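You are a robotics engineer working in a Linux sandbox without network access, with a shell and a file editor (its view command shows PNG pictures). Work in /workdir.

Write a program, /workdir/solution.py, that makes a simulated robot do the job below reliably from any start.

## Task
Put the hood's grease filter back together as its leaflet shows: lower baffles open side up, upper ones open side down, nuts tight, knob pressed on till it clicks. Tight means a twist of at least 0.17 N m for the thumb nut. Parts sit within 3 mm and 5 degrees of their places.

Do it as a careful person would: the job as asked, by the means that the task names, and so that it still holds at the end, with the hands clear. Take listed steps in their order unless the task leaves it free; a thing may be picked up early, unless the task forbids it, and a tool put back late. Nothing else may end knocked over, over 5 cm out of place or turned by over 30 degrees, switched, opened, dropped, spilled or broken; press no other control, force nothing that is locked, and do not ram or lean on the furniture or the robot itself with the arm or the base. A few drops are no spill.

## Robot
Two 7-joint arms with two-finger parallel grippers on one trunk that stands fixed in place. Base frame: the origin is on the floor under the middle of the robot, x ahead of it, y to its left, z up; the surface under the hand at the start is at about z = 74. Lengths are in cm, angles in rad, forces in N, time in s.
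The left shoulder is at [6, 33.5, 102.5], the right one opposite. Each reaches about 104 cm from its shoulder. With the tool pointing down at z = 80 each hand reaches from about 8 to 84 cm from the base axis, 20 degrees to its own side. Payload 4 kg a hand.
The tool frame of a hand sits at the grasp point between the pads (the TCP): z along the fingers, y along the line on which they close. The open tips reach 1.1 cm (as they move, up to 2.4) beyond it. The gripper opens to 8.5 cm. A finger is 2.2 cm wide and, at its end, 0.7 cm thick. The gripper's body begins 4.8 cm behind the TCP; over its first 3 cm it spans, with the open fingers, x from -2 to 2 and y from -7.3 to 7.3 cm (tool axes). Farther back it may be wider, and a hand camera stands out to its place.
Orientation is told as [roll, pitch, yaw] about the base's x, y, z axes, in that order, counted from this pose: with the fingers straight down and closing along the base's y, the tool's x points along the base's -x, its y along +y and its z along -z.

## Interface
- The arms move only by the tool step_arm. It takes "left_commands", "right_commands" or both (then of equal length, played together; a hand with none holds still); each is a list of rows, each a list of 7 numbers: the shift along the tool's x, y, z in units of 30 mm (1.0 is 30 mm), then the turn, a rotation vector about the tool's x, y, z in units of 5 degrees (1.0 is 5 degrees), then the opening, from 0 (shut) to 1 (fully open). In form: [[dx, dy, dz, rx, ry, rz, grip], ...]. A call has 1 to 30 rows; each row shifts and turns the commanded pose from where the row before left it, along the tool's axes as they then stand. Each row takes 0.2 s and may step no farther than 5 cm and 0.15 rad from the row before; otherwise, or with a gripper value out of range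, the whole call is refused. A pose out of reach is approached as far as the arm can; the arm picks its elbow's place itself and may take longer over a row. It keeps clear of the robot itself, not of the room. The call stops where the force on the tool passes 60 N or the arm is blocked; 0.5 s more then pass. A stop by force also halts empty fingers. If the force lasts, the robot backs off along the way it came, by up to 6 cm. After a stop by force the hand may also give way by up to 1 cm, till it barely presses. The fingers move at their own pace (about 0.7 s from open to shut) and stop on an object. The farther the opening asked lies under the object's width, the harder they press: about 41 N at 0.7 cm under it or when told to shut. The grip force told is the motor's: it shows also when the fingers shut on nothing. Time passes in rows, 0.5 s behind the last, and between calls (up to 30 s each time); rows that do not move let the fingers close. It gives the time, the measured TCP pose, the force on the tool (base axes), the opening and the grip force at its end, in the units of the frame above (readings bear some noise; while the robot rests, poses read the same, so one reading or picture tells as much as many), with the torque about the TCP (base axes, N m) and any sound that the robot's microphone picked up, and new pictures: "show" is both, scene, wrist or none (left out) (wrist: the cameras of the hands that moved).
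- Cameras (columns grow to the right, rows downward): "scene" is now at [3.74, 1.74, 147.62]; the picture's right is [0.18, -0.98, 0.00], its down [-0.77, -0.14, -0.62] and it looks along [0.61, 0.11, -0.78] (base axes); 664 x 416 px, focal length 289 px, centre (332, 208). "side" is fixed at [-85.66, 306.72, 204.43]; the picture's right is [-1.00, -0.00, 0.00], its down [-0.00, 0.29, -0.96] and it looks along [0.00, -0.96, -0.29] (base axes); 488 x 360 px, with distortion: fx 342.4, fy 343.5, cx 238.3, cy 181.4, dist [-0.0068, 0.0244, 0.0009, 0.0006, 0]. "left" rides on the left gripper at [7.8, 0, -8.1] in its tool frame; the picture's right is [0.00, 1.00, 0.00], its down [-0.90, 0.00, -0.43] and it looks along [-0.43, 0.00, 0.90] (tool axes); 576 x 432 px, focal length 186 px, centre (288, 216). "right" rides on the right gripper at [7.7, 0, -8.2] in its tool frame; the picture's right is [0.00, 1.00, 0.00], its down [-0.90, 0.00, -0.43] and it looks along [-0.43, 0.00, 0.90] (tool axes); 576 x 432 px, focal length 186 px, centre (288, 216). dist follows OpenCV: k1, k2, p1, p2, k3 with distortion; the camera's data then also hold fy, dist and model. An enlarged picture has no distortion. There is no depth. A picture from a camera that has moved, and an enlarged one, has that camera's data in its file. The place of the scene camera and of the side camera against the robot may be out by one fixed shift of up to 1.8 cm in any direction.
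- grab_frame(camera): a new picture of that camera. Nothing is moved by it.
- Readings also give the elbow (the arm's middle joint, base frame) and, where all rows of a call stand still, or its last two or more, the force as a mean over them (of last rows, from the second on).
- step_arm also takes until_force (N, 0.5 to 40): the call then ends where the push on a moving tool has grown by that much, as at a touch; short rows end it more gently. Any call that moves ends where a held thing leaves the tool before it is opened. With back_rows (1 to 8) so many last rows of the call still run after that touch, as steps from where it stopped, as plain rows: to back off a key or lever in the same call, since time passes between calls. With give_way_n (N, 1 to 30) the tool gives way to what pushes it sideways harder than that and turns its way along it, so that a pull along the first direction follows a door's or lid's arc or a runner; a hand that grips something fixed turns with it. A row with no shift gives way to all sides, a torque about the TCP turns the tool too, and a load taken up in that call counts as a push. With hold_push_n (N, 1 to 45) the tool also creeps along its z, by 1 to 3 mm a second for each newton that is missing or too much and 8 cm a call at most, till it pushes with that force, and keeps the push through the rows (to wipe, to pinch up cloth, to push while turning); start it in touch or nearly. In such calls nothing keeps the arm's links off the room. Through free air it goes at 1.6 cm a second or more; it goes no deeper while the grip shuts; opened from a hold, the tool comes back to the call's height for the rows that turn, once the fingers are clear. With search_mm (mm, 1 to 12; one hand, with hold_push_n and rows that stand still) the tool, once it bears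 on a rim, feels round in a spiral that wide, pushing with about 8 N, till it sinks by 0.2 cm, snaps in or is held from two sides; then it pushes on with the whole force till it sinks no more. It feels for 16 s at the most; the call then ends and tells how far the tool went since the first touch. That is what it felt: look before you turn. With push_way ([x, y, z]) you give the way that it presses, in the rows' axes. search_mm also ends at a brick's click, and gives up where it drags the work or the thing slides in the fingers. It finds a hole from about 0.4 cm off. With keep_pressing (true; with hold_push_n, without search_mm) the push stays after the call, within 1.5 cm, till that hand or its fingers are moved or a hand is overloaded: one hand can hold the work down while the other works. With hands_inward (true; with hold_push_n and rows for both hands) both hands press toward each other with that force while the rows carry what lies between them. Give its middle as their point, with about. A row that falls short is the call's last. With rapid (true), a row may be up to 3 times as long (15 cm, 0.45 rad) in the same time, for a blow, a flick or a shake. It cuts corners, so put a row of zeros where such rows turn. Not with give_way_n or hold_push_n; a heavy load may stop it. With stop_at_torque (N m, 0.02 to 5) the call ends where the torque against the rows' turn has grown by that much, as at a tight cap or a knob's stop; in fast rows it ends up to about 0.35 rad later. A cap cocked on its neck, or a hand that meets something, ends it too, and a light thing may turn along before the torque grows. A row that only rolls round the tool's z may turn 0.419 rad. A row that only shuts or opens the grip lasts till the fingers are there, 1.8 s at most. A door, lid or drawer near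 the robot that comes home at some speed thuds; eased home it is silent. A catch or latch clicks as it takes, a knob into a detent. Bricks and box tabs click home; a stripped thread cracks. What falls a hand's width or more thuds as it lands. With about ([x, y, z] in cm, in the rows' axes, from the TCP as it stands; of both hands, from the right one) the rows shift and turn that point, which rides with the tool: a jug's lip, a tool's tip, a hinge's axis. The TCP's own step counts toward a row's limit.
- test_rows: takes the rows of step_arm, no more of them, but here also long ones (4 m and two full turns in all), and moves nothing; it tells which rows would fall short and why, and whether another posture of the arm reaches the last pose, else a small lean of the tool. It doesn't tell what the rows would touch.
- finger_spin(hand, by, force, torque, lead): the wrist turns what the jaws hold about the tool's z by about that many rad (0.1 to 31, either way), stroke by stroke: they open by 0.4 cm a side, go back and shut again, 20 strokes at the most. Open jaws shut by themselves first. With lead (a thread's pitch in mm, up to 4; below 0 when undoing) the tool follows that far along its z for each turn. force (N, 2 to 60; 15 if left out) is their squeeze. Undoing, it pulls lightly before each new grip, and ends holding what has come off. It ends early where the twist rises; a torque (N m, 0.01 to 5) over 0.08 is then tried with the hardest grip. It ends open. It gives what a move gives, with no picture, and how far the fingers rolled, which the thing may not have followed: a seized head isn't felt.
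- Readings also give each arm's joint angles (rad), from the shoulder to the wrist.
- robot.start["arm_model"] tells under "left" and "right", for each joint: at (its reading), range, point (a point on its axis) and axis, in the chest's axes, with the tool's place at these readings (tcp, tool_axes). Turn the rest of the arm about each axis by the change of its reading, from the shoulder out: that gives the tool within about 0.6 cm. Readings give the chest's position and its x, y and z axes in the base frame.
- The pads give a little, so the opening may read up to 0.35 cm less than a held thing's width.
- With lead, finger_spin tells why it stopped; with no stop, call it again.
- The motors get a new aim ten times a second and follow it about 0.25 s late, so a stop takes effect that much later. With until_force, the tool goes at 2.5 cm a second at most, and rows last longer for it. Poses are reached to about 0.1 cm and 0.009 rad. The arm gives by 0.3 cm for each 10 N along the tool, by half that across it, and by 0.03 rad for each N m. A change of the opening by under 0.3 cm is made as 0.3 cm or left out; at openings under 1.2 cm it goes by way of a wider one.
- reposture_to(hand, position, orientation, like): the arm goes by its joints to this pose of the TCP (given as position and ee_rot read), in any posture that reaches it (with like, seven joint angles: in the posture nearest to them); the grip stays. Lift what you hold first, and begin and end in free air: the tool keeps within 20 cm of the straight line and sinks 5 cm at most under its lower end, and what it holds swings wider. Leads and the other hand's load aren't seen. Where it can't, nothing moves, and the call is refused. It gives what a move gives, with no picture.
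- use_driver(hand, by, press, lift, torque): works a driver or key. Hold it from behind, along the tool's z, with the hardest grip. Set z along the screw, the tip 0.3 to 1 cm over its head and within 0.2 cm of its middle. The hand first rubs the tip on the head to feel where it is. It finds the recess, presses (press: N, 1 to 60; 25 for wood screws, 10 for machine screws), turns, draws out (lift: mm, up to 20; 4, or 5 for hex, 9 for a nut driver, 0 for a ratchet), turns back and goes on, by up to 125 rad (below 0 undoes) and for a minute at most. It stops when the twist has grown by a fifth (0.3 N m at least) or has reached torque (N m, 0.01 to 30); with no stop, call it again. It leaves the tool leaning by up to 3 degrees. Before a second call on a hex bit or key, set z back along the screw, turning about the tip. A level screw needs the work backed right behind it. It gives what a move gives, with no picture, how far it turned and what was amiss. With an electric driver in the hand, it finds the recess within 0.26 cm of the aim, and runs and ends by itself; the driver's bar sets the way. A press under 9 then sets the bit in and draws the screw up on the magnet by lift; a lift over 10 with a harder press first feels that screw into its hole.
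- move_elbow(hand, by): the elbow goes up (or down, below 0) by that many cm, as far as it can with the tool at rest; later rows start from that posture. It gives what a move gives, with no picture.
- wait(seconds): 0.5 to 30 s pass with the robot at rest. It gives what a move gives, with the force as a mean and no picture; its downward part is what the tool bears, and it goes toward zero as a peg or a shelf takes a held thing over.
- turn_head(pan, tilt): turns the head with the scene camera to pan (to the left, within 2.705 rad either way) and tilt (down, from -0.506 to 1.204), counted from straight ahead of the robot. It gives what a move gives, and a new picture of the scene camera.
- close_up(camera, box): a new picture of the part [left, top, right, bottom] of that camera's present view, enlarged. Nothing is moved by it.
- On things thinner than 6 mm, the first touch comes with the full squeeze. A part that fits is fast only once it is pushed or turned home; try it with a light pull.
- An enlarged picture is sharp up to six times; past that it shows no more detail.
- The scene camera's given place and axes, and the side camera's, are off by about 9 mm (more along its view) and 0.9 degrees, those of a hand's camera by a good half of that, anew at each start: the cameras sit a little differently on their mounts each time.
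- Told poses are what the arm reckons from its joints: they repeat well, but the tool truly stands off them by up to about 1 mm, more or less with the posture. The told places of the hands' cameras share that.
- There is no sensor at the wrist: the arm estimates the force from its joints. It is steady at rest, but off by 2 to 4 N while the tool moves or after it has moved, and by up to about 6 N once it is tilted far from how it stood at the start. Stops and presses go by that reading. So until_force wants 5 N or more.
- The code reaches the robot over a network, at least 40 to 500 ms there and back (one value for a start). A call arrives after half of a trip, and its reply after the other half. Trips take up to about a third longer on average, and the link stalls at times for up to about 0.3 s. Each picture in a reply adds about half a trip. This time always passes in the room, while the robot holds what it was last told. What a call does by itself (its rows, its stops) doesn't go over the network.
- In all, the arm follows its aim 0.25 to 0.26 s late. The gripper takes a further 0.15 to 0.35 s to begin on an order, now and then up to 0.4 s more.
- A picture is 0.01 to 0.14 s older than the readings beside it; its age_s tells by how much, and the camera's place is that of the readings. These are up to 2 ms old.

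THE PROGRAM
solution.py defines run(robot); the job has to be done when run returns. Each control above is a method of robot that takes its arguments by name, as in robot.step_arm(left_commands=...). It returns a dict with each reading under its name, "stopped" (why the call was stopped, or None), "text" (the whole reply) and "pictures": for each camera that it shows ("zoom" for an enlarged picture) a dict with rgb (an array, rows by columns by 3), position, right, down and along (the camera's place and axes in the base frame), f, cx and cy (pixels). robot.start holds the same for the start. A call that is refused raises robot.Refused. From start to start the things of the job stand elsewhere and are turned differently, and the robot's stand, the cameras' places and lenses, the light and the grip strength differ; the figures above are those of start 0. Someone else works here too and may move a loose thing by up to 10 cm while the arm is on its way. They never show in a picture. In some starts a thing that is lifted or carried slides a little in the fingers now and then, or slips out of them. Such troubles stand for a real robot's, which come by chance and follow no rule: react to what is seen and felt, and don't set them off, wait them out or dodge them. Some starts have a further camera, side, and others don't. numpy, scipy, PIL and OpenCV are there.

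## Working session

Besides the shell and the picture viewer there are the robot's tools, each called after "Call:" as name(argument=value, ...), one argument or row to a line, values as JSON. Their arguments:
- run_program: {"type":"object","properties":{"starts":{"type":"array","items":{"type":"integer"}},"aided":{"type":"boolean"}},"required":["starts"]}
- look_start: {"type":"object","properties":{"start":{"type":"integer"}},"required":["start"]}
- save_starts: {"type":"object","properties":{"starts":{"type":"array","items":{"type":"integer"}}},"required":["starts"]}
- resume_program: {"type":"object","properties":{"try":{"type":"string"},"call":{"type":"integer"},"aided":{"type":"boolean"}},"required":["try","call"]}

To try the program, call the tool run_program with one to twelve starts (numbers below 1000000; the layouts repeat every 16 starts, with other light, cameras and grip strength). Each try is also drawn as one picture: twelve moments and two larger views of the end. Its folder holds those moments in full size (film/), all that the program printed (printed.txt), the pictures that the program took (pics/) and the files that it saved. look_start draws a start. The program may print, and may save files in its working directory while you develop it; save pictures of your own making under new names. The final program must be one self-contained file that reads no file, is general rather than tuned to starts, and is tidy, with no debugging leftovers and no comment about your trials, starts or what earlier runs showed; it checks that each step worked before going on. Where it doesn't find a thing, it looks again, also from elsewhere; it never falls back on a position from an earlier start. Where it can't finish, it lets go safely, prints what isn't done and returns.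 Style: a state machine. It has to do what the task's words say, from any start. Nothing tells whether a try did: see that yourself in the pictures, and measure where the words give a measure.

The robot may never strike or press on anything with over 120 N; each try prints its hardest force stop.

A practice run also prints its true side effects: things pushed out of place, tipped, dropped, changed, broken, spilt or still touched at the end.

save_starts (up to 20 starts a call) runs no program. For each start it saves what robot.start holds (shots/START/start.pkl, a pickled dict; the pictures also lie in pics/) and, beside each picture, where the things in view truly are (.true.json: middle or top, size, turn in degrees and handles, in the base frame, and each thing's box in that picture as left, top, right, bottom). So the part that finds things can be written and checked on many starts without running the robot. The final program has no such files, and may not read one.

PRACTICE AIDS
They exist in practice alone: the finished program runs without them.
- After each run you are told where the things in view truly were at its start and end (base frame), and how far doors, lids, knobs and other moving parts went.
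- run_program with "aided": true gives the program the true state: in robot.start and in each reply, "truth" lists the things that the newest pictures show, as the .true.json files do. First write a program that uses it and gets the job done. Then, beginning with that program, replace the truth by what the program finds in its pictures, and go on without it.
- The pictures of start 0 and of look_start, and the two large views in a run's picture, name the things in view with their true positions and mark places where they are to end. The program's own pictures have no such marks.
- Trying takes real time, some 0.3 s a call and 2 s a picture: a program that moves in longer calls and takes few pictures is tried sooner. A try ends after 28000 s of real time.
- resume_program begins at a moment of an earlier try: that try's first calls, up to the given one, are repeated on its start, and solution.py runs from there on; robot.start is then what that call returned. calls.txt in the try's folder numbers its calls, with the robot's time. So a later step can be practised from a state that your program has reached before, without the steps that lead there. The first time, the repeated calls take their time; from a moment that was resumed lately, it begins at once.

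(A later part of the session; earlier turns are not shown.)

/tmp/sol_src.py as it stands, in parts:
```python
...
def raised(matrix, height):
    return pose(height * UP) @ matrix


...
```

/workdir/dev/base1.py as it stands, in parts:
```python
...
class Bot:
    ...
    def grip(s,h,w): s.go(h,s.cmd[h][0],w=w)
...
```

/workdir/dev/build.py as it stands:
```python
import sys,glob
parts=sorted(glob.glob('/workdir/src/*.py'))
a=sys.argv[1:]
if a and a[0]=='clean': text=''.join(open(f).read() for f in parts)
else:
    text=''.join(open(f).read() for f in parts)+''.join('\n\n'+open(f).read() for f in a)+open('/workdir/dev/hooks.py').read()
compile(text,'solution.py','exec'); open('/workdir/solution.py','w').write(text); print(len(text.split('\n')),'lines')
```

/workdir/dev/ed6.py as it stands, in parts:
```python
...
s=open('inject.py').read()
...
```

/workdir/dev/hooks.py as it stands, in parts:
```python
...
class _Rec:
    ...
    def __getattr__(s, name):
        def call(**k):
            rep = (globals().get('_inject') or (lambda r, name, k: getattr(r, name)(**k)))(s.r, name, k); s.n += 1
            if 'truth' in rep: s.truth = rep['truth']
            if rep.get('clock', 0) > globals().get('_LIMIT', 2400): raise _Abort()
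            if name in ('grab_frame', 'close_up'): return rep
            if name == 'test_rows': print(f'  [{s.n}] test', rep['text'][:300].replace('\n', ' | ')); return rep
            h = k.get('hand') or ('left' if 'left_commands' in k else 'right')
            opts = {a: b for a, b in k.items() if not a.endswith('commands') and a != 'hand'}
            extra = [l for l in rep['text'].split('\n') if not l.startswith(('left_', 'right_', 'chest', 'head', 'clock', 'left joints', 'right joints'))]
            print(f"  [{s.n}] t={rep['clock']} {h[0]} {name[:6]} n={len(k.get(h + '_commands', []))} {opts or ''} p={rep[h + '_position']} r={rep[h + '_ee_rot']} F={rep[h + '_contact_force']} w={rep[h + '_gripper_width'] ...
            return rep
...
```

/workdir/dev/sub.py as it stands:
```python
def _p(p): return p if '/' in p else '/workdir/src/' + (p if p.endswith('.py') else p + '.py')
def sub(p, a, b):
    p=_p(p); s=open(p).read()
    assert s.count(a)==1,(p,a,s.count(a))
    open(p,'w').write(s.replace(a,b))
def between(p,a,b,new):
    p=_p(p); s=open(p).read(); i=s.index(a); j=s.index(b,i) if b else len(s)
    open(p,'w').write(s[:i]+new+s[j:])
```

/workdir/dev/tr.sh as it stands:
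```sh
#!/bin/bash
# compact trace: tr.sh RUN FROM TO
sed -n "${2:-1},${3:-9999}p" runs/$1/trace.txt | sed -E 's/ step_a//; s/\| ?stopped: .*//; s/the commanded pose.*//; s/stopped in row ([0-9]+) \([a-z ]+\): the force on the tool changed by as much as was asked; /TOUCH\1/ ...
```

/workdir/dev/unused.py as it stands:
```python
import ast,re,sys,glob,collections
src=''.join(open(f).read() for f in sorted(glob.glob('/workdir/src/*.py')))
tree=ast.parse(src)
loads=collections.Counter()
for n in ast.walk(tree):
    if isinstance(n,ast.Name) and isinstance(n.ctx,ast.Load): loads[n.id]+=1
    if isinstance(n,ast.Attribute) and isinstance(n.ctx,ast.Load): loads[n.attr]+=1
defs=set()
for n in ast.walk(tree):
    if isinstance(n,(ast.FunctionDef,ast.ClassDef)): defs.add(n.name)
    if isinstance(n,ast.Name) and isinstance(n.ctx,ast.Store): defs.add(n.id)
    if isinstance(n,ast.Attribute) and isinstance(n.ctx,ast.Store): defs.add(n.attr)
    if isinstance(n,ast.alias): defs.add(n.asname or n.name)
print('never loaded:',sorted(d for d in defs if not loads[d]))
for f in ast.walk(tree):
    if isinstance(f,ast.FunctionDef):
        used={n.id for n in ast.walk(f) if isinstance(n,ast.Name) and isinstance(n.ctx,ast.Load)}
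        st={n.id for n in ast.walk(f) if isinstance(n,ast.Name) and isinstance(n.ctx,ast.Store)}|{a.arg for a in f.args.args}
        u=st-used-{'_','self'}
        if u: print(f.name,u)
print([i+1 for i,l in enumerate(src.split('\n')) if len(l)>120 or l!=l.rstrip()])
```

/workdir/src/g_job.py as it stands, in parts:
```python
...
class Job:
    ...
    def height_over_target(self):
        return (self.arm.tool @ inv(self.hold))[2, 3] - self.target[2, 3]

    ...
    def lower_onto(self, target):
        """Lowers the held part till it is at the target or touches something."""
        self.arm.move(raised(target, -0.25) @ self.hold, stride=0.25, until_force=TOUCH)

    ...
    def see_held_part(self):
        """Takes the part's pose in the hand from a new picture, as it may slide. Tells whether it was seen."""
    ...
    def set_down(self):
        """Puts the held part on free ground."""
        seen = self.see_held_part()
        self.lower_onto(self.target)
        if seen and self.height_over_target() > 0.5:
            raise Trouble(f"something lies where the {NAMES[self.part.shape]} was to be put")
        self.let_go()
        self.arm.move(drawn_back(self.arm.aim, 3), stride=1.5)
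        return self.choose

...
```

```bash
cd /workdir; W=190 dev/tr.sh 028_start138 196 236; echo ...; W=190 dev/tr.sh 028_start138 290 320;  echo ...; W=190 dev/tr.sh 028_start138 376 425 | grep -v "w=5.0"; echo; W=190 dev/tr.sh 028_start143 625 665
```

```text
  [152] t=283.4 l n=1  p=[37.5,13.91,85.83] r=[0,-0.002,2.358] F=[0.7,0.3,-0.5] w=2.96 
  [153] t=286.8 l n=9  p=[46.01,36.85,101.39] r=[0.001,0,3.14] F=[-1.4,0.8,1.5] w=2.96 
  [154] t=290.9 r n=14  p=[44.5,-6.36,84.94] r=[0.002,0.155,-3.141] F=[-0.9,-1.3,0.8] w=5.03 
  [156] t=293.5 r n=7  p=[44.5,-16.36,85.03] r=[0.002,0.155,-3.141] F=[-0.4,-0.3,-0.2] w=5.03 
    fit#46 v31 NUT q=0.34 at [51.185,-11.796,75.223,0,0,0] d=[-0.065,-0.296,0.023,0,0,0]
    fit#47 v31 NUT q=0.31 at [51.135,-11.907,73.954,0,0,0] d=[-0.115,-0.407,-0.046,0,0,0]
    fit#48 v31 NUT q=0.65 at [51.815,-12.203,74.434,0.008,-1.508,-0.003] d=[-0.29,-0.712,-0.155,-0.002,-0.508,0]
    fit#49 v31 NUT q=0.90 at [51.866,-11.954,75.231,0.022,-1.537,0.006] d=[0.035,-0.46,0.089,0.009,-0.037,0]
    fit#50 v31 UPTURNED_NUT q=0.38 at [51.181,-11.996,75.19,0,0,0] d=[-0.069,-0.496,-0.01,0,0,0]
    fit#51 v31 UPTURNED_NUT q=0.33 at [51.151,-12.263,73.943,0,0,0] d=[-0.099,-0.763,-0.057,0,0,0]
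state judge
state pick_up
grip thumb nut left 1.72 2.47 1.54 [ 39.9 -12.   74. ] 0.0
  [158] t=296.6 r n=4  p=[43.8,-16.42,89.46] r=[0.002,0.155,-3.141] F=[-0.2,-0.6,0.1] w=5.03 
  [159] t=297.6 r n=1  p=[43.8,-16.42,89.42] r=[0.002,0.155,-3.141] F=[-0.4,-0.5,0] w=5.03 
  [160] t=298.7 r n=2  p=[44.22,-16.37,89.48] r=[0,-0.002,-3.142] F=[-0.1,0,0] w=5.03 
  [161] t=301.6 r n=7  p=[46.07,-36.85,101.37] r=[-0.002,0,3.142] F=[-0.4,-1.2,0.5] w=5.03 
  [162] t=304.4 l n=8  p=[46.35,25.77,97.52] r=[-0.075,0.08,2.429] F=[-4.3,1.3,-2.2] w=3.77 
  [163] t=307.5 l n=8  p=[46.75,13.3,93.13] r=[-0.236,0.009,1.634] F=[0.2,1.0,-0.1] w=3.77 
  [164] t=309.8 l n=8  p=[47.17,0.67,88.62] r=[-0.269,-0.25,0.855] F=[-1.8,1.3,0.6] w=3.77 
  [165] t=311.5 l n=4  p=[47.32,-5.7,86.37] r=[-0.174,-0.391,0.457] F=[-1.0,-0.3,0] w=3.77 
  [166] t=313.9 l n=8  p=[47.61,-12.08,80.63] r=[0.002,-0.49,0.019] F=[-2.7,0.4,0.7] w=3.77 
    fit#52 v33 NUT q=0.98 at [51.828,-12.099,75.23,2.212,0.024,-2.209] d=[0.003,0.144,0.04,-0.004,0.035,0]
  [168] t=315.8 l n=3  p=[48.68,-12.15,78.17] r=[0.002,-0.523,0.022] F=[-0.7,0.3,-1.1] w=3.77 
  [169] t=317.3 l n=3 {'uf': 9} p=[49.6,-12.06,76.62] r=[0.002,-0.523,0.022] F=[-1.4,0.2,-1.3] w=3.77 
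  [170] t=318.8 l n=1  p=[49.63,-12.2,76.59] r=[0,-0.523,0.022] F=[-2.9,0.5,1.4] w=2.41 g=21.9 
  [171] t=321.5 l n=6  p=[49.57,-12.22,83.09] r=[0.002,-0.523,0.022] F=[-0.7,1.1,-0.4] w=2.41 g=21.8 
  [172] t=323.1 l n=4  p=[47.74,-11.95,83.43] r=[-0.199,-0.222,0.206] F=[-1.9,0.8,-0.6] w=2.41 g=21.4 
  [173] t=324.8 l n=5  p=[45.54,-11.61,83.57] r=[-0.297,0.197,0.353] F=[-2.7,-1.3,1.4] w=2.41 g=22.3 
  [174] t=327.1 l move_e n=0 {'by': 15} p=[45.47,-11.58,83.51] r=[-0.297,0.196,0.352] F=[-0.6,-1.0,-0.4] w=2.41 g=21.7 left hand out of reach,approached as far as the arm can: row 1
  [175] t=329.0 l n=5  p=[43.18,-11.26,83.35] r=[-0.26,0.634,0.499] F=[-0.1,-0.3,0.6] w=2.41 g=22.1 
  [176] t=330.2 l n=2  p=[42.29,-11.19,83.27] r=[-0.204,0.808,0.576] F=[1.0,-1.0,2.3] w=2.41 g=22.2 
  [177] t=331.9 l n=5  p=[40.81,-11.12,82.79] r=[-0.004,1.049,0.779] F=[1.1,-1.6,1.0] w=2.41 g=22.0 
state set_down
    fit#53 v34 NUT q=0.98 at [39.783,-12.121,80.598,0.003,-0.002,-2.359] d=[0.097,-0.019,0.045,0,0.003,0]
  [179] t=338.8 l n=28 {'uf': 7} p=[40.86,-11.12,76.96] r=[-0.009,1.042,0.781] F=[0.3,1.0,3.3] w=2.41 g=21.8 TOUCH27
Trouble: something lies where the thumb nut was to be put
state recover
  [180] t=340.0 l n=2  p=[40.82,-11.08,76.97] r=[0.002,1.046,0.787] F=[0.7,-1.0,3.9] w=2.41 g=21.4 
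  [181] t=341.7 l n=5  p=[40.79,-11.01,82.6] r=[0.003,1.052,0.789] F=[1.2,-0.4,-0.6] w=2.41 g=22.3 
  [182] t=343.3 l n=4  p=[42.84,-11.18,83.18] r=[-0.242,0.724,0.532] F=[0.6,-1.1,1.6] w=2.41 g=21.6 
...
    fit#79 v40 UPTURNED_NUT q=0.38 at [50.818,-12.183,75.235,0,0,0] d=[-0.432,-0.683,0.035,0,0,0]
    fit#80 v40 UPTURNED_NUT q=0.41 at [51.237,-11.997,73.974,0,0,0] d=[-0.013,-0.497,-0.026,0,0,0]
state judge
state pick_up
grip thumb nut left 2.72 2.47 1.57 [ 39.8 -12.1  74. ] 0.0
  [214] t=418.0 r n=4  p=[48.03,-20.36,89.39] r=[-0.002,0.154,-2.595] F=[-0.2,-0.9,0.6] w=5.03 
  [215] t=418.9 r n=1  p=[48.01,-20.36,89.36] r=[-0.002,0.152,-2.595] F=[-0.2,-0.8,0.7] w=5.03 
  [216] t=420.1 r n=2  p=[48.37,-20.2,89.45] r=[0.004,0.003,-2.597] F=[-0.1,-0.8,1.4] w=5.03 
  [217] t=422.8 r n=6  p=[46.01,-36.81,101.46] r=[0,0.004,-3.141] F=[0.5,-0.4,0.7] w=5.03 
  [218] t=425.8 l n=8  p=[46.26,25.94,97.56] r=[-0.082,0.084,2.429] F=[-1.0,0.6,-0.8] w=3.81 
  [219] t=428.3 l n=8  p=[46.48,13.25,93.05] r=[-0.246,0.005,1.627] F=[-0.8,1.5,-2.5] w=3.81 
  [220] t=430.6 l n=8  p=[46.8,0.59,88.5] r=[-0.278,-0.263,0.857] F=[-1.7,0.7,-0.1] w=3.77 
  [221] t=433.6 l n=11  p=[47.11,-12.04,80.51] r=[0.001,-0.517,0.014] F=[-1.6,1.6,-2.2] w=3.81 
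    fit#81 v42 NUT q=0.97 at [51.811,-12.2,75.238,2.219,0.022,-2.204] d=[-0.087,0.108,0.039,-0.004,0.009,0]
  [223] t=435.5 l n=3  p=[48.35,-12.11,78.23] r=[0,-0.524,0.014] F=[-2.5,-0.4,-0.4] w=3.81 
  [224] t=436.7 l n=2  p=[48.53,-12.32,78.35] r=[0,-0.532,0.025] F=[0,-0.9,-1.7] w=3.81 
  [225] t=438.1 l n=3 {'uf': 9} p=[49.5,-12.29,76.7] r=[0,-0.532,0.023] F=[-2.7,-0.7,-0.2] w=3.81 
  [226] t=439.5 l n=1  p=[49.48,-12.3,76.74] r=[0,-0.532,0.023] F=[-2.5,-0.6,-0.2] w=2.41 g=22.3 
  [227] t=441.5 l n=6  p=[49.42,-12.31,83.34] r=[0,-0.532,0.023] F=[-0.9,-0.8,-2.9] w=2.41 g=21.3 
  [228] t=443.2 l n=4  p=[47.67,-12.0,83.64] r=[-0.188,-0.236,0.204] F=[0,0.2,-2.0] w=2.41 g=21.8 
  [229] t=445.0 l n=5  p=[45.5,-11.64,83.79] r=[-0.293,0.187,0.36] F=[1.0,0.9,-1.3] w=2.41 g=21.9 
  [230] t=446.8 l n=5  p=[43.31,-11.28,83.59] r=[-0.267,0.632,0.501] F=[0.3,-1.2,-0.8] w=2.41 g=21.1 
  [231] t=448.1 l n=2  p=[42.38,-11.21,83.35] r=[-0.203,0.803,0.583] F=[0.6,0.1,-0.3] w=2.41 g=22.0 
  [232] t=449.9 l n=5  p=[40.99,-11.05,82.91] r=[-0.002,1.041,0.787] F=[0.2,-0.8,-0.6] w=2.41 g=21.6 
state set_down
    fit#82 v43 NUT q=1.00 at [39.87,-12.17,80.564,0.008,0.002,-2.353] d=[0.049,-0.008,0.029,0,-0.001,0]
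  [234] t=456.4 l n=28 {'uf': 7} p=[40.94,-11.06,76.88] r=[-0.002,1.037,0.787] F=[-0.6,-0.1,2.4] w=2.41 g=21.9 TOUCH27
Trouble: something lies where the thumb nut was to be put
state recover
  [235] t=457.6 l n=2  p=[40.95,-11.07,76.88] r=[-0.002,1.037,0.789] F=[-0.3,-0.4,3.6] w=2.41 g=21.6 
  [236] t=459.4 l n=5  p=[40.98,-10.97,82.96] r=[-0.004,1.04,0.787] F=[1.4,-0.2,1.9] w=2.41 g=21.5 
...
    fit#109 v49 UPTURNED_NUT q=0.35 at [51.181,-12.112,74.007,0,0,0] d=[-0.319,-0.612,0.007,0,0,0]
state judge
state pick_up
grip thumb nut left 3.12 2.47 1.57 [ 39.9 -12.1  74. ] 0.0
  [273] t=544.4 l n=8  p=[46.22,26.0,97.54] r=[-0.079,0.084,2.433] F=[0.1,-1.0,0.3] w=3.13 
  [274] t=546.7 l n=8  p=[46.47,13.26,93.06] r=[-0.251,0.009,1.628] F=[-2.5,-1.3,-1.5] w=3.13 
  [275] t=549.0 l n=8  p=[46.88,0.58,88.6] r=[-0.286,-0.262,0.866] F=[-0.6,-0.2,-0.4] w=3.13 
  [276] t=552.0 l n=11  p=[47.18,-12.06,80.74] r=[0.002,-0.518,0.019] F=[-2.6,0.3,-0.4] w=3.13 
    fit#110 v51 NUT q=0.99 at [51.831,-12.254,75.258,2.224,0.018,-2.203] d=[0.017,0.139,0.069,0.005,0.011,0]
  [278] t=553.9 l n=3  p=[48.43,-12.16,78.32] r=[0,-0.527,0.019] F=[-2.2,-0.1,-2.0] w=3.13 
  [279] t=555.1 l n=2  p=[48.48,-12.26,78.3] r=[0,-0.536,0.011] F=[-1.3,0.4,-0.8] w=3.13 
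  [280] t=556.5 l n=3 {'uf': 9} p=[49.42,-12.31,76.81] r=[0,-0.536,0.012] F=[-2.2,0.2,0.3] w=3.13 
  [281] t=557.9 l n=1  p=[49.41,-12.3,76.8] r=[0,-0.536,0.011] F=[-1.4,0.5,0.9] w=2.41 g=21.6 
  [282] t=559.8 l n=6  p=[49.43,-12.31,83.27] r=[-0.002,-0.536,0.012] F=[-2.3,-1.1,-0.7] w=2.41 g=22.3 
  [283] t=561.3 l n=4  p=[47.71,-12.02,83.66] r=[-0.197,-0.232,0.199] F=[-1.6,-0.6,-0.5] w=2.41 g=22.1 
  [284] t=563.1 l n=5  p=[45.53,-11.64,83.85] r=[-0.299,0.192,0.349] F=[0,0.1,-0.1] w=2.41 g=21.6 
  [285] t=564.9 l n=5  p=[43.31,-11.26,83.57] r=[-0.271,0.632,0.492] F=[-1.5,-0.1,0.1] w=2.41 g=22.0 
  [286] t=566.2 l n=2  p=[42.42,-11.13,83.4] r=[-0.206,0.81,0.573] F=[-0.7,0.5,3.0] w=2.41 g=22.0 
  [287] t=568.1 l move_e n=0 {'by': 15} p=[42.38,-11.12,83.31] r=[-0.208,0.806,0.571] F=[0.5,-0.4,2.0] w=2.41 g=21.5 left hand out of reach,approached as far as the arm can: row 1
  [288] t=569.8 l n=5  p=[40.97,-10.98,82.87] r=[-0.009,1.047,0.77] F=[0.7,-1.6,3.4] w=2.41 g=21.5 
state set_down
    fit#111 v52 NUT q=1.00 at [39.845,-12.113,80.479,0.001,-0.006,-2.364] d=[0.047,0.007,-0.026,0,-0.002,0]
  [290] t=576.7 l n=27 {'uf': 7} p=[41.15,-10.98,76.79] r=[-0.013,1.03,0.78] F=[-1.5,-0.2,5.4] w=2.41 g=21.7 TOUCH27
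  [291] t=578.4 l n=1  p=[41.08,-10.91,76.88] r=[0,1.038,0.78] F=[1.4,-0.8,4.1] w=2.96 
  [292] t=579.9 l n=3  p=[42.9,-9.03,78.31] r=[0.002,1.047,0.782] F=[0,-1.1,2.3] w=2.96 
state choose
state draw_frame
  [293] t=581.2 l n=2  p=[43.01,-9.02,83.17] r=[0.002,1.047,0.784] F=[-0.6,-0.6,0.2] w=2.96 
  [294] t=583.4 l n=5  p=[49.57,-5.54,83.65] r=[0.15,0.815,1.074] F=[0.1,-2.1,0.8] w=1.77 
  [295] t=585.1 l n=5  p=[57.58,-1.21,84.1] r=[0.143,0.548,1.33] F=[-0.5,-0.7,-1.2] w=1.77 
  [296] t=587.5 l n=8  p=[65.58,3.0,84.31] r=[0.016,0.357,1.578] F=[-0.3,-0.3,1.2] w=1.77 
    fit#112 v53 FRAME q=0.86 at [75.292,0.207,75.211,0.002,-0.003,0.012] d=[-0.019,-0.003,0.011,0.002,-0.003,0]
  [298] t=589.8 l n=4  p=[65.26,1.54,80.39] r=[-0.003,0.34,1.581] F=[-1.8,0.3,1.2] w=1.77 
  [299] t=590.9 l n=2  p=[65.38,1.47,80.37] r=[-0.003,0.349,1.581] F=[-1.9,0.5,-0.5] w=1.77 
  [300] t=592.4 l n=3 {'uf': 9} p=[65.35,0.89,78.7] r=[-0.002,0.351,1.581] F=[0.6,0.5,0.2] w=1.77 
  [301] t=594.0 l n=1  p=[65.36,0.91,78.75] r=[-0.001,0.351,1.583] F=[0,0.4,1.3] w=0.37 g=18.5 
  [302] t=600.1 l n=27 {'uf': 30} p=[51.83,0.72,78.75] r=[-0.005,0.349,1.581] F=[1.4,1.2,-0.9] w=0.37 g=18.5 
  [303] t=601.5 l n=1  p=[51.88,0.72,78.68] r=[-0.004,0.349,1.581] F=[-2.1,0.8,-0.9] w=1.8 
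  [304] t=603.0 l n=4  p=[51.88,3.0,84.78] r=[0,0.351,1.583] F=[-2.9,0,-2.0] w=1.8 
    fit#113 v54 FRAME q=0.85 at [61.794,0.011,75.23,0.002,-0.002,0.009] d=[0.013,-0.008,0.03,0.002,-0.002,-0.003]
state choose
state examine

  [467] t=753.6 r n=14  p=[37.41,-11.54,83.81] r=[0.005,0.145,-2.595] F=[0.9,0.6,1.5] w=5.04 
  [469] t=756.3 r n=8  p=[43.71,-21.83,83.87] r=[0.004,0.145,-2.595] F=[-2.4,1.2,1.7] w=5.04 
    fit#161 v136 NUT q=0.32 at [46.538,-13.972,73.984,0,0,0] d=[0.288,-0.722,-0.016,0,0,0]
    fit#162 v136 NUT q=0.51 at [47.043,-13.93,75.093,0.13,-1.267,0.071] d=[0.384,-0.68,0.004,0.139,-0.269,0]
    fit#163 v136 NUT q=0.89 at [47.141,-13.98,75.344,0.058,-1.565,0.054] d=[0.163,-0.73,-0.181,0.072,-0.066,0]
    fit#164 v136 UPTURNED_NUT q=0.27 at [46.528,-13.957,73.961,0,0,0] d=[0.278,-0.707,-0.039,0,0,0]
state judge
state pick_up
grip thumb nut left 1.72 2.47 1.57 [ 42.6 -14.   74. ] 0.0
  [471] t=762.7 r n=4  p=[43.12,-22.14,88.35] r=[0.005,0.148,-2.594] F=[-0.8,0,-0.6] w=5.04 
  [472] t=763.6 r n=1  p=[43.12,-22.13,88.31] r=[0.005,0.148,-2.596] F=[-0.8,0,-0.6] w=5.04 
  [473] t=764.8 r n=2  p=[43.44,-22.02,88.32] r=[0.002,0.004,-2.597] F=[-1.5,0,0.5] w=5.04 
  [474] t=766.7 r n=6  p=[46.02,-37.08,101.4] r=[-0.001,-0.002,3.138] F=[-1.6,-0.2,-0.1] w=5.04 
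  [475] t=769.4 l n=8  p=[45.17,24.98,97.53] r=[-0.089,0.084,2.423] F=[0.7,-1.0,0] w=3.72 
  [476] t=771.7 l n=8  p=[44.32,11.28,92.88] r=[-0.258,-0.018,1.609] F=[-1.0,0.2,0] w=3.72 
  [477] t=774.1 l n=8  p=[43.44,-2.4,88.25] r=[-0.267,-0.299,0.826] F=[1.6,1.5,1.4] w=3.72 
  [478] t=776.9 l n=10  p=[42.72,-14.27,80.63] r=[0.002,-0.517,0.075] F=[1.7,0.2,1.7] w=3.72 
    fit#165 v138 NUT q=0.95 at [46.977,-13.895,75.309,2.196,0.072,-2.18] d=[0.036,-0.096,0.157,0.006,0.012,0]
  [480] t=778.7 l n=3  p=[43.85,-14.06,78.2] r=[0.007,-0.527,0.063] F=[0.4,0,2.4] w=3.72 
  [481] t=780.2 l n=4 {'uf': 9} p=[44.77,-14.03,76.62] r=[0.007,-0.525,0.063] F=[-1.1,1.8,2.7] w=3.72 
  [482] t=781.7 l n=1  p=[44.75,-14.04,76.65] r=[0.007,-0.525,0.063] F=[-1.0,0.3,2.5] w=2.48 g=30.4 
  [483] t=783.6 l n=6  p=[44.72,-14.03,83.09] r=[0.007,-0.525,0.063] F=[-0.1,-0.4,0.5] w=2.48 g=31.2 
  [484] t=785.9 l n=8  p=[44.02,-14.29,83.14] r=[-0.344,-0.505,0.942] F=[0.5,-0.1,1.3] w=2.48 g=30.6 
  [485] t=788.3 l n=8  p=[43.35,-14.45,83.08] r=[-0.655,-0.263,1.733] F=[-0.5,1.9,3.1] w=2.48 g=30.2 
  [486] t=790.4 l n=7  p=[42.83,-14.65,83.17] r=[-0.787,0.115,2.293] F=[1.6,1.6,0.3] w=2.48 g=30.5 
  [487] t=792.7 l n=8  p=[42.27,-14.83,83.16] r=[-0.712,0.641,2.892] F=[1.4,2.0,4.2] w=2.48 g=30.4 
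  [488] t=795.4 l n=10  p=[41.67,-14.9,82.79] r=[-0.008,1.049,-2.361] F=[0,1.6,1.8] w=2.48 g=30.6 
state set_down
    fit#166 v139 NUT q=1.00 at [42.646,-13.952,80.517,0.005,-0.001,0.788] d=[0.023,-0.032,-0.036,0,-0.002,0]
  [490] t=801.6 l n=27 {'uf': 7} p=[41.61,-15.05,77.49] r=[-0.009,1.051,-2.363] F=[3.7,1.0,3.6] w=0.88 g=31.0 TOUCH25
Trouble: something lies where the thumb nut was to be put
state recover
  [491] t=802.9 l n=2  p=[41.57,-15.0,77.49] r=[-0.009,1.051,-2.363] F=[2.4,1.1,3.9] w=0.88 g=30.7 
  [492] t=804.6 l n=5  p=[41.61,-14.98,82.68] r=[-0.009,1.049,-2.363] F=[-0.5,1.9,1.7] w=0.88 g=30.5 
  [493] t=806.7 l n=7  p=[42.13,-14.81,83.07] r=[-0.669,0.707,2.981] F=[-0.8,0.7,1.3] w=0.88 g=30.9 
  [494] t=809.1 l n=8  p=[42.82,-14.67,83.07] r=[-0.794,0.183,2.367] F=[0.3,0.4,0.4] w=0.88 g=31.3 
  [495] t=811.4 l n=8  p=[43.45,-14.47,83.09] r=[-0.658,-0.253,1.74] F=[-0.3,0.6,0.5] w=0.88 g=31.3 
  [496] t=813.7 l n=8  p=[44.04,-14.28,83.0] r=[-0.347,-0.498,0.951] F=[-0.2,0.8,2.7] w=0.88 g=31.0 
  [497] t=816.4 l n=10  p=[44.7,-14.1,83.14] r=[-0.003,-0.532,0.073] F=[0.7,1.2,2.3] w=0.88 g=30.7 
  [498] t=822.2 l n=27 {'uf': 7} p=[44.58,-14.13,77.71] r=[-0.003,-0.532,0.073] F=[-0.2,0.9,1.7] w=0.0 g=22.1 TOUCH25
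  [499] t=823.8 l n=1  p=[44.59,-14.11,77.66] r=[-0.003,-0.532,0.073] F=[0,0.6,2.2] w=3.0 
```

```bash
cd /workdir; W=190 dev/tr.sh 028_start135 96 116; echo ...; W=190 dev/tr.sh 028_start135 270 296;  echo; W=190 dev/tr.sh 028_start141 372 392; echo;  W=190 dev/tr.sh 028_start143 984 1000
```

```text
  [72] t=138.5 l n=7  p=[61.16,12.79,82.26] r=[0.007,0.201,1.566] F=[0.6,-2.6,0.1] w=3.04 
    fit#33 v17 BAR q=0.90 at [61.149,11.387,75.072,0,0,-1.569] d=[0.004,-0.004,-0.032,0,0,0]
  [74] t=140.4 l n=3  p=[61.11,12.23,79.55] r=[0.005,0.201,1.566] F=[-0.1,-2.1,1.5] w=3.04 
  [75] t=141.6 l n=2  p=[61.19,12.25,79.64] r=[-0.004,0.199,1.573] F=[-0.5,-1.5,1.2] w=3.04 
  [76] t=143.1 l n=3 {'uf': 9} p=[61.23,11.81,77.84] r=[-0.002,0.199,1.573] F=[-0.5,-1.7,0.7] w=3.04 
  [77] t=144.4 l n=1  p=[61.24,11.81,77.89] r=[-0.004,0.199,1.573] F=[-0.9,-1.8,1.1] w=1.79 g=34.8 
  [78] t=146.5 l n=5  p=[61.25,11.84,83.29] r=[-0.004,0.199,1.573] F=[0.2,-1.9,1.2] w=0.0 g=25.6 stopped in row 5 (left hand): the held thing left the tool; 
Trouble: stopped in row 5 (left hand): the held thing left the tool; 
state recover
  [79] t=147.2 l n=2  p=[61.25,11.84,83.28] r=[-0.002,0.199,1.573] F=[0.2,-1.9,1.2] w=0.0 g=25.2 stopped in row 1 (left hand): the held thing left the tool; 
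Trouble: stopped in row 1 (left hand): the held thing left the tool; 
state recover
  [80] t=148.4 l n=2  p=[61.25,11.84,83.29] r=[-0.004,0.199,1.573] F=[0.2,-1.9,1.3] w=0.0 g=25.9 
  [81] t=150.0 l n=4  p=[61.24,12.73,87.74] r=[-0.004,0.199,1.573] F=[-1.1,-1.8,-0.5] w=0.0 g=25.7 
  [82] t=150.9 l n=1  p=[61.22,12.73,87.7] r=[-0.002,0.199,1.573] F=[-1.1,-1.8,-0.5] w=0.0 g=25.1 
  [83] t=152.1 l n=2  p=[61.26,12.28,87.81] r=[-0.006,0.003,1.576] F=[-0.4,-3.4,0.9] w=0.0 g=25.8 
  [84] t=154.2 l n=7  p=[53.58,24.71,94.63] r=[0.002,0,2.36] F=[-0.1,-2.1,0.9] w=0.0 g=25.4 
  [85] t=156.4 l n=7  p=[45.93,36.96,101.43] r=[0.005,-0.002,3.14] F=[-0.1,-0.8,1.2] w=0.0 g=25.9 
state survey
  [86] t=161.5 l n=17  p=[65.59,-3.55,101.18] r=[-0.001,0.246,-3.14] F=[-1.3,-3.2,0.7] w=8.51 
    fit#34 v18 FRAME q=0.74 at [75.442,-3.574,75.193,0.001,0,0.002] d=[0.063,-0.095,0,0,0,0.006]
...
state pick_up
grip lower baffle left 1.7 0.15 0.0 [61.9  4.9 75.6] 0.0
  [200] t=359.6 l n=7  p=[72.64,18.17,82.6] r=[-0.002,0.346,3.142] F=[-1.5,-3.6,1.5] w=1.47 
    fit#74 v44 LOWER q=0.91 at [75.072,19.583,75.154,-0.004,0.003,-0.001] d=[0.089,0.008,-0.117,0,0,-0.001]
  [202] t=361.7 l n=3  p=[73.68,18.26,79.92] r=[-0.002,0.346,3.142] F=[-0.1,-1.5,2.0] w=1.47 
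  [203] t=362.9 l n=2  p=[73.66,18.13,79.84] r=[0.007,0.347,-3.138] F=[1.1,-1.0,1.7] w=1.47 
  [204] t=364.5 l n=4 {'uf': 9} p=[74.31,18.1,78.12] r=[0.007,0.347,-3.138] F=[-1.9,-1.4,1.3] w=1.47 
  [205] t=366.1 l n=1  p=[74.32,18.11,78.11] r=[0.007,0.347,-3.138] F=[-1.3,-1.6,1.5] w=0.19 g=28.7 
  [206] t=367.9 l n=5  p=[74.3,18.15,83.58] r=[0.007,0.347,-3.14] F=[-0.3,-3.6,2.0] w=0.19 g=28.5 
  [207] t=370.6 l n=10  p=[61.13,3.46,83.6] r=[0.001,0.349,3.133] F=[-0.6,-2.7,2.7] w=0.19 g=29.1 
state insert
    fit#75 v45 LOWER q=0.40 at [62.021,4.814,80.645,0,-0.002,-0.009] d=[0.059,-0.055,0.029,0.001,-0.003,0]
    fit#76 v45 LOWER q=0.51 at [60.899,4.832,80.756,0.001,0.138,-0.013] d=[-1.063,-0.047,0.139,0.001,0.137,-0.004]
Trouble: the lower baffle is not as it was taken
state recover
  [209] t=372.6 l n=2  p=[61.12,3.46,83.6] r=[0.001,0.349,3.133] F=[-0.6,-2.7,2.7] w=0.19 g=28.5 
  [210] t=373.7 l n=2  p=[61.06,3.43,85.58] r=[0.001,0.349,3.135] F=[0.2,-2.1,1.2] w=0.19 g=28.3 
  [211] t=376.5 l n=10  p=[74.16,18.23,83.46] r=[0.009,0.347,-3.14] F=[0.6,-3.0,1.2] w=0.19 g=28.4 
  [212] t=381.9 l n=23 {'uf': 7} p=[74.31,18.15,78.12] r=[0.009,0.347,-3.14] F=[0.4,-3.7,2.2] w=0.19 g=28.6 
  [213] t=383.8 l n=1  p=[74.34,18.15,78.03] r=[0.007,0.349,-3.14] F=[-0.8,-2.4,2.1] w=1.28 
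  [214] t=385.4 l n=4  p=[72.73,18.16,82.14] r=[0.009,0.349,-3.14] F=[-0.7,-3.0,1.7] w=1.28 
  [215] t=386.7 l n=2  p=[72.74,18.16,85.76] r=[0.009,0.349,-3.14] F=[-0.8,-2.7,0.7] w=1.28 
  [216] t=388.2 l n=3  p=[73.59,18.19,85.87] r=[-0.005,-0.002,3.14] F=[-1.0,-1.2,1.6] w=1.28 
  [217] t=392.0 l n=11  p=[46.01,36.83,101.38] r=[-0.005,-0.004,3.14] F=[-1.4,-2.5,0.3] w=1.28 
state survey
  [218] t=397.8 l n=16  p=[52.13,-3.67,101.05] r=[-0.004,0.244,3.14] F=[-0.1,-1.6,0.3] w=8.51 
    fit#77 v46 FRAME q=0.79 at [61.759,-3.526,75.191,0.001,0,-0.006] d=[-0.063,-0.047,0,0,0,0.001]

    fit#92 v77 LOWER q=0.97 at [59.984,6.11,75.556,-0.024,0.01,-0.01] d=[-0.167,-0.016,-0.128,-0.022,0.009,0.001]
stray 0.3 0.9700598802395209
state choose
state examine
  [285] t=426.0 l n=4  p=[58.66,6.29,86.57] r=[0.002,0.202,3.131] F=[-1.0,0.1,-0.3] w=3.53 
  [286] t=426.8 l n=1  p=[58.67,6.28,86.59] r=[0.002,0.202,3.132] F=[-1.0,0.2,-0.1] w=3.53 
  [287] t=427.7 l n=2  p=[59.2,6.21,86.67] r=[-0.002,0.002,3.124] F=[-0.7,-1.1,0.2] w=3.53 
  [288] t=431.3 l n=11  p=[46.14,36.88,101.43] r=[-0.005,0,3.133] F=[-0.5,0.1,0.1] w=3.53 
  [289] t=435.3 r n=14  p=[65.35,-12.47,88.88] r=[0,0.15,-3.142] F=[1.1,-2.4,0.4] w=4.97 
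  [291] t=437.4 r n=7  p=[65.36,-22.45,88.93] r=[0,0.15,-3.142] F=[0.8,-0.1,-0.6] w=4.97 
    fit#93 v78 UPPER q=0.82 at [72.315,-17.492,75.295,-0.002,0.003,0.002] d=[-0.053,-0.017,0.095,-0.002,0.003,0.002]
    fit#94 v78 LOWER q=0.55 at [72.182,-17.47,75.21,-0.002,0.001,0.002] d=[-0.186,0.004,0.01,-0.002,0.001,0.001]
state judge
state pick_up
state rake
  [293] t=448.3 r n=8  p=[72.22,-17.47,80.34] r=[-0.003,0.002,-3.141] F=[0.9,-2.0,-0.7] w=0.0 g=18.1 
  [294] t=450.8 r n=13 {'uf': 6} p=[72.27,-17.46,78.78] r=[-0.003,0.002,-3.141] F=[1.7,-1.3,1.6] w=0.0 g=12.8 TOUCH9
  [295] t=453.3 r n=10 {'hold_push_n': 4} p=[72.25,-14.45,78.75] r=[-0.002,0.002,-3.141] F=[1.5,-4.3,4.0] w=0.0 g=13.0 
Trouble: the upper baffle could not be gripped where it lay
state recover
  [296] t=454.3 r n=2  p=[72.25,-14.45,78.75] r=[-0.002,0.002,-3.141] F=[1.4,-4.2,3.8] w=0.0 g=13.2 

loose [('thumb n',[44.8,7.0,74.0]),('thumb n',[43.5,5.0,74.0]),('knob',[40.8,-1.5,74.0])]
state choose
state examine
  [770] t=1665.9 l n=11  p=[38.49,11.81,83.81] r=[-0.005,0.15,2.815] F=[-0.4,-1.6,1.5] w=5.04 
  [772] t=1668.4 l n=7  p=[35.37,2.38,83.77] r=[-0.005,0.15,2.815] F=[0.3,0.9,1.2] w=5.04 
    fit#303 v204 NUT q=0.74 at [43.15,5.932,73.781,0,0,0] d=[-0.35,0.932,-0.219,0,0,0]
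    fit#304 v204 UPTURNED_NUT q=0.84 at [43.166,5.982,74.021,0,0,0] d=[-0.334,0.982,0.021,0,0,0]
state judge
state pick_up
grip upturned thumb nut left 1.0 2.47 0.0 [38.7  6.  74. ] 0.0
  [774] t=1675.0 l n=12  p=[43.01,5.96,81.02] r=[-0.003,-0.002,-2.756] F=[-0.2,0.3,0.5] w=3.72 
    fit#305 v206 UPTURNED_NUT q=0.81 at [43.141,5.982,73.983,0,0,0.393] d=[-0.023,0.01,-0.037,0,0,0]
  [776] t=1676.9 l n=3  p=[43.04,5.94,78.29] r=[-0.003,-0.002,-2.756] F=[0.3,-1.2,1.6] w=3.72 
  [777] t=1678.0 l n=2  p=[43.14,6.04,78.31] r=[0,0.005,-2.748] F=[-0.3,0.9,1.6] w=3.72 
  [778] t=1679.7 l n=4 {'uf': 9} p=[43.1,5.99,77.1] r=[-0.001,0.005,-2.748] F=[-0.5,0.7,2.7] w=3.76 TOUCH4
Trouble: the fingers met something on their way in
state recover
```

```bash
cd /workdir/dev; cat > ed10.py <<'EOF'
from sub import *
sub('g_job', '''        """Puts the held part on free ground."""
        seen = self.see_held_part()
        self.lower_onto(self.target)
        if seen and self.height_over_target() > 0.5:''', '''        """Puts the held part on free ground. It is not pressed on, which could twist it out of a slanted grip."""
        seen = self.see_held_part()
        self.lower_onto(raised(self.target, 0.35))
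        if seen and self.height_over_target() > 0.6:''')
EOF
python3 ed10.py; cd ..; sed -i "s/'_LIMIT', 2400/'_LIMIT', 4500/" dev/hooks.py; python3 dev/unused.py; python3 dev/build.py; cp -r src old/src_029
grep -c "^height" runs/028*/trace.txt | tr '\n' ' '; for d in runs/028*; do grep -h "^height\|^state \(insert\|set_on\)" $d/trace.txt | awk '/insert/{if(n>1)printf "[%s] ", s; s="";n=0;m=1;next} /set_on/{if(n>1)printf "[%s] ", s; m=0;n=0;next} m{s=s" "$2;n++} END{if(n>1)printf "[%s]", s}'; done; echo
```

```text
never loaded: ['_', '__init__', 'run']
[]
1915 lines
runs/028_start130/trace.txt:16 runs/028_start135/trace.txt:16 runs/028_start136/trace.txt:16 runs/028_start138/trace.txt:20 runs/028_start139/trace.txt:16 runs/028_start140/trace.txt:16 runs/028_start141/trace.txt:16 runs/028_start142/trace.txt:17 runs/028_start143/trace.txt:17 runs/028_start144/trace.txt:19 runs/028_start145/trace.txt:16 runs/028_start146/trace.txt:20 [ 1.0 1.12 1.2 1.18 0.18] [ 0.76 0.02][ 0.86 0.0][ 1.57 1.53 -0.25] [ 0.75 0.02][ 1.54 1.55 -0.26] [ 0.69 0.82 0.1]
```

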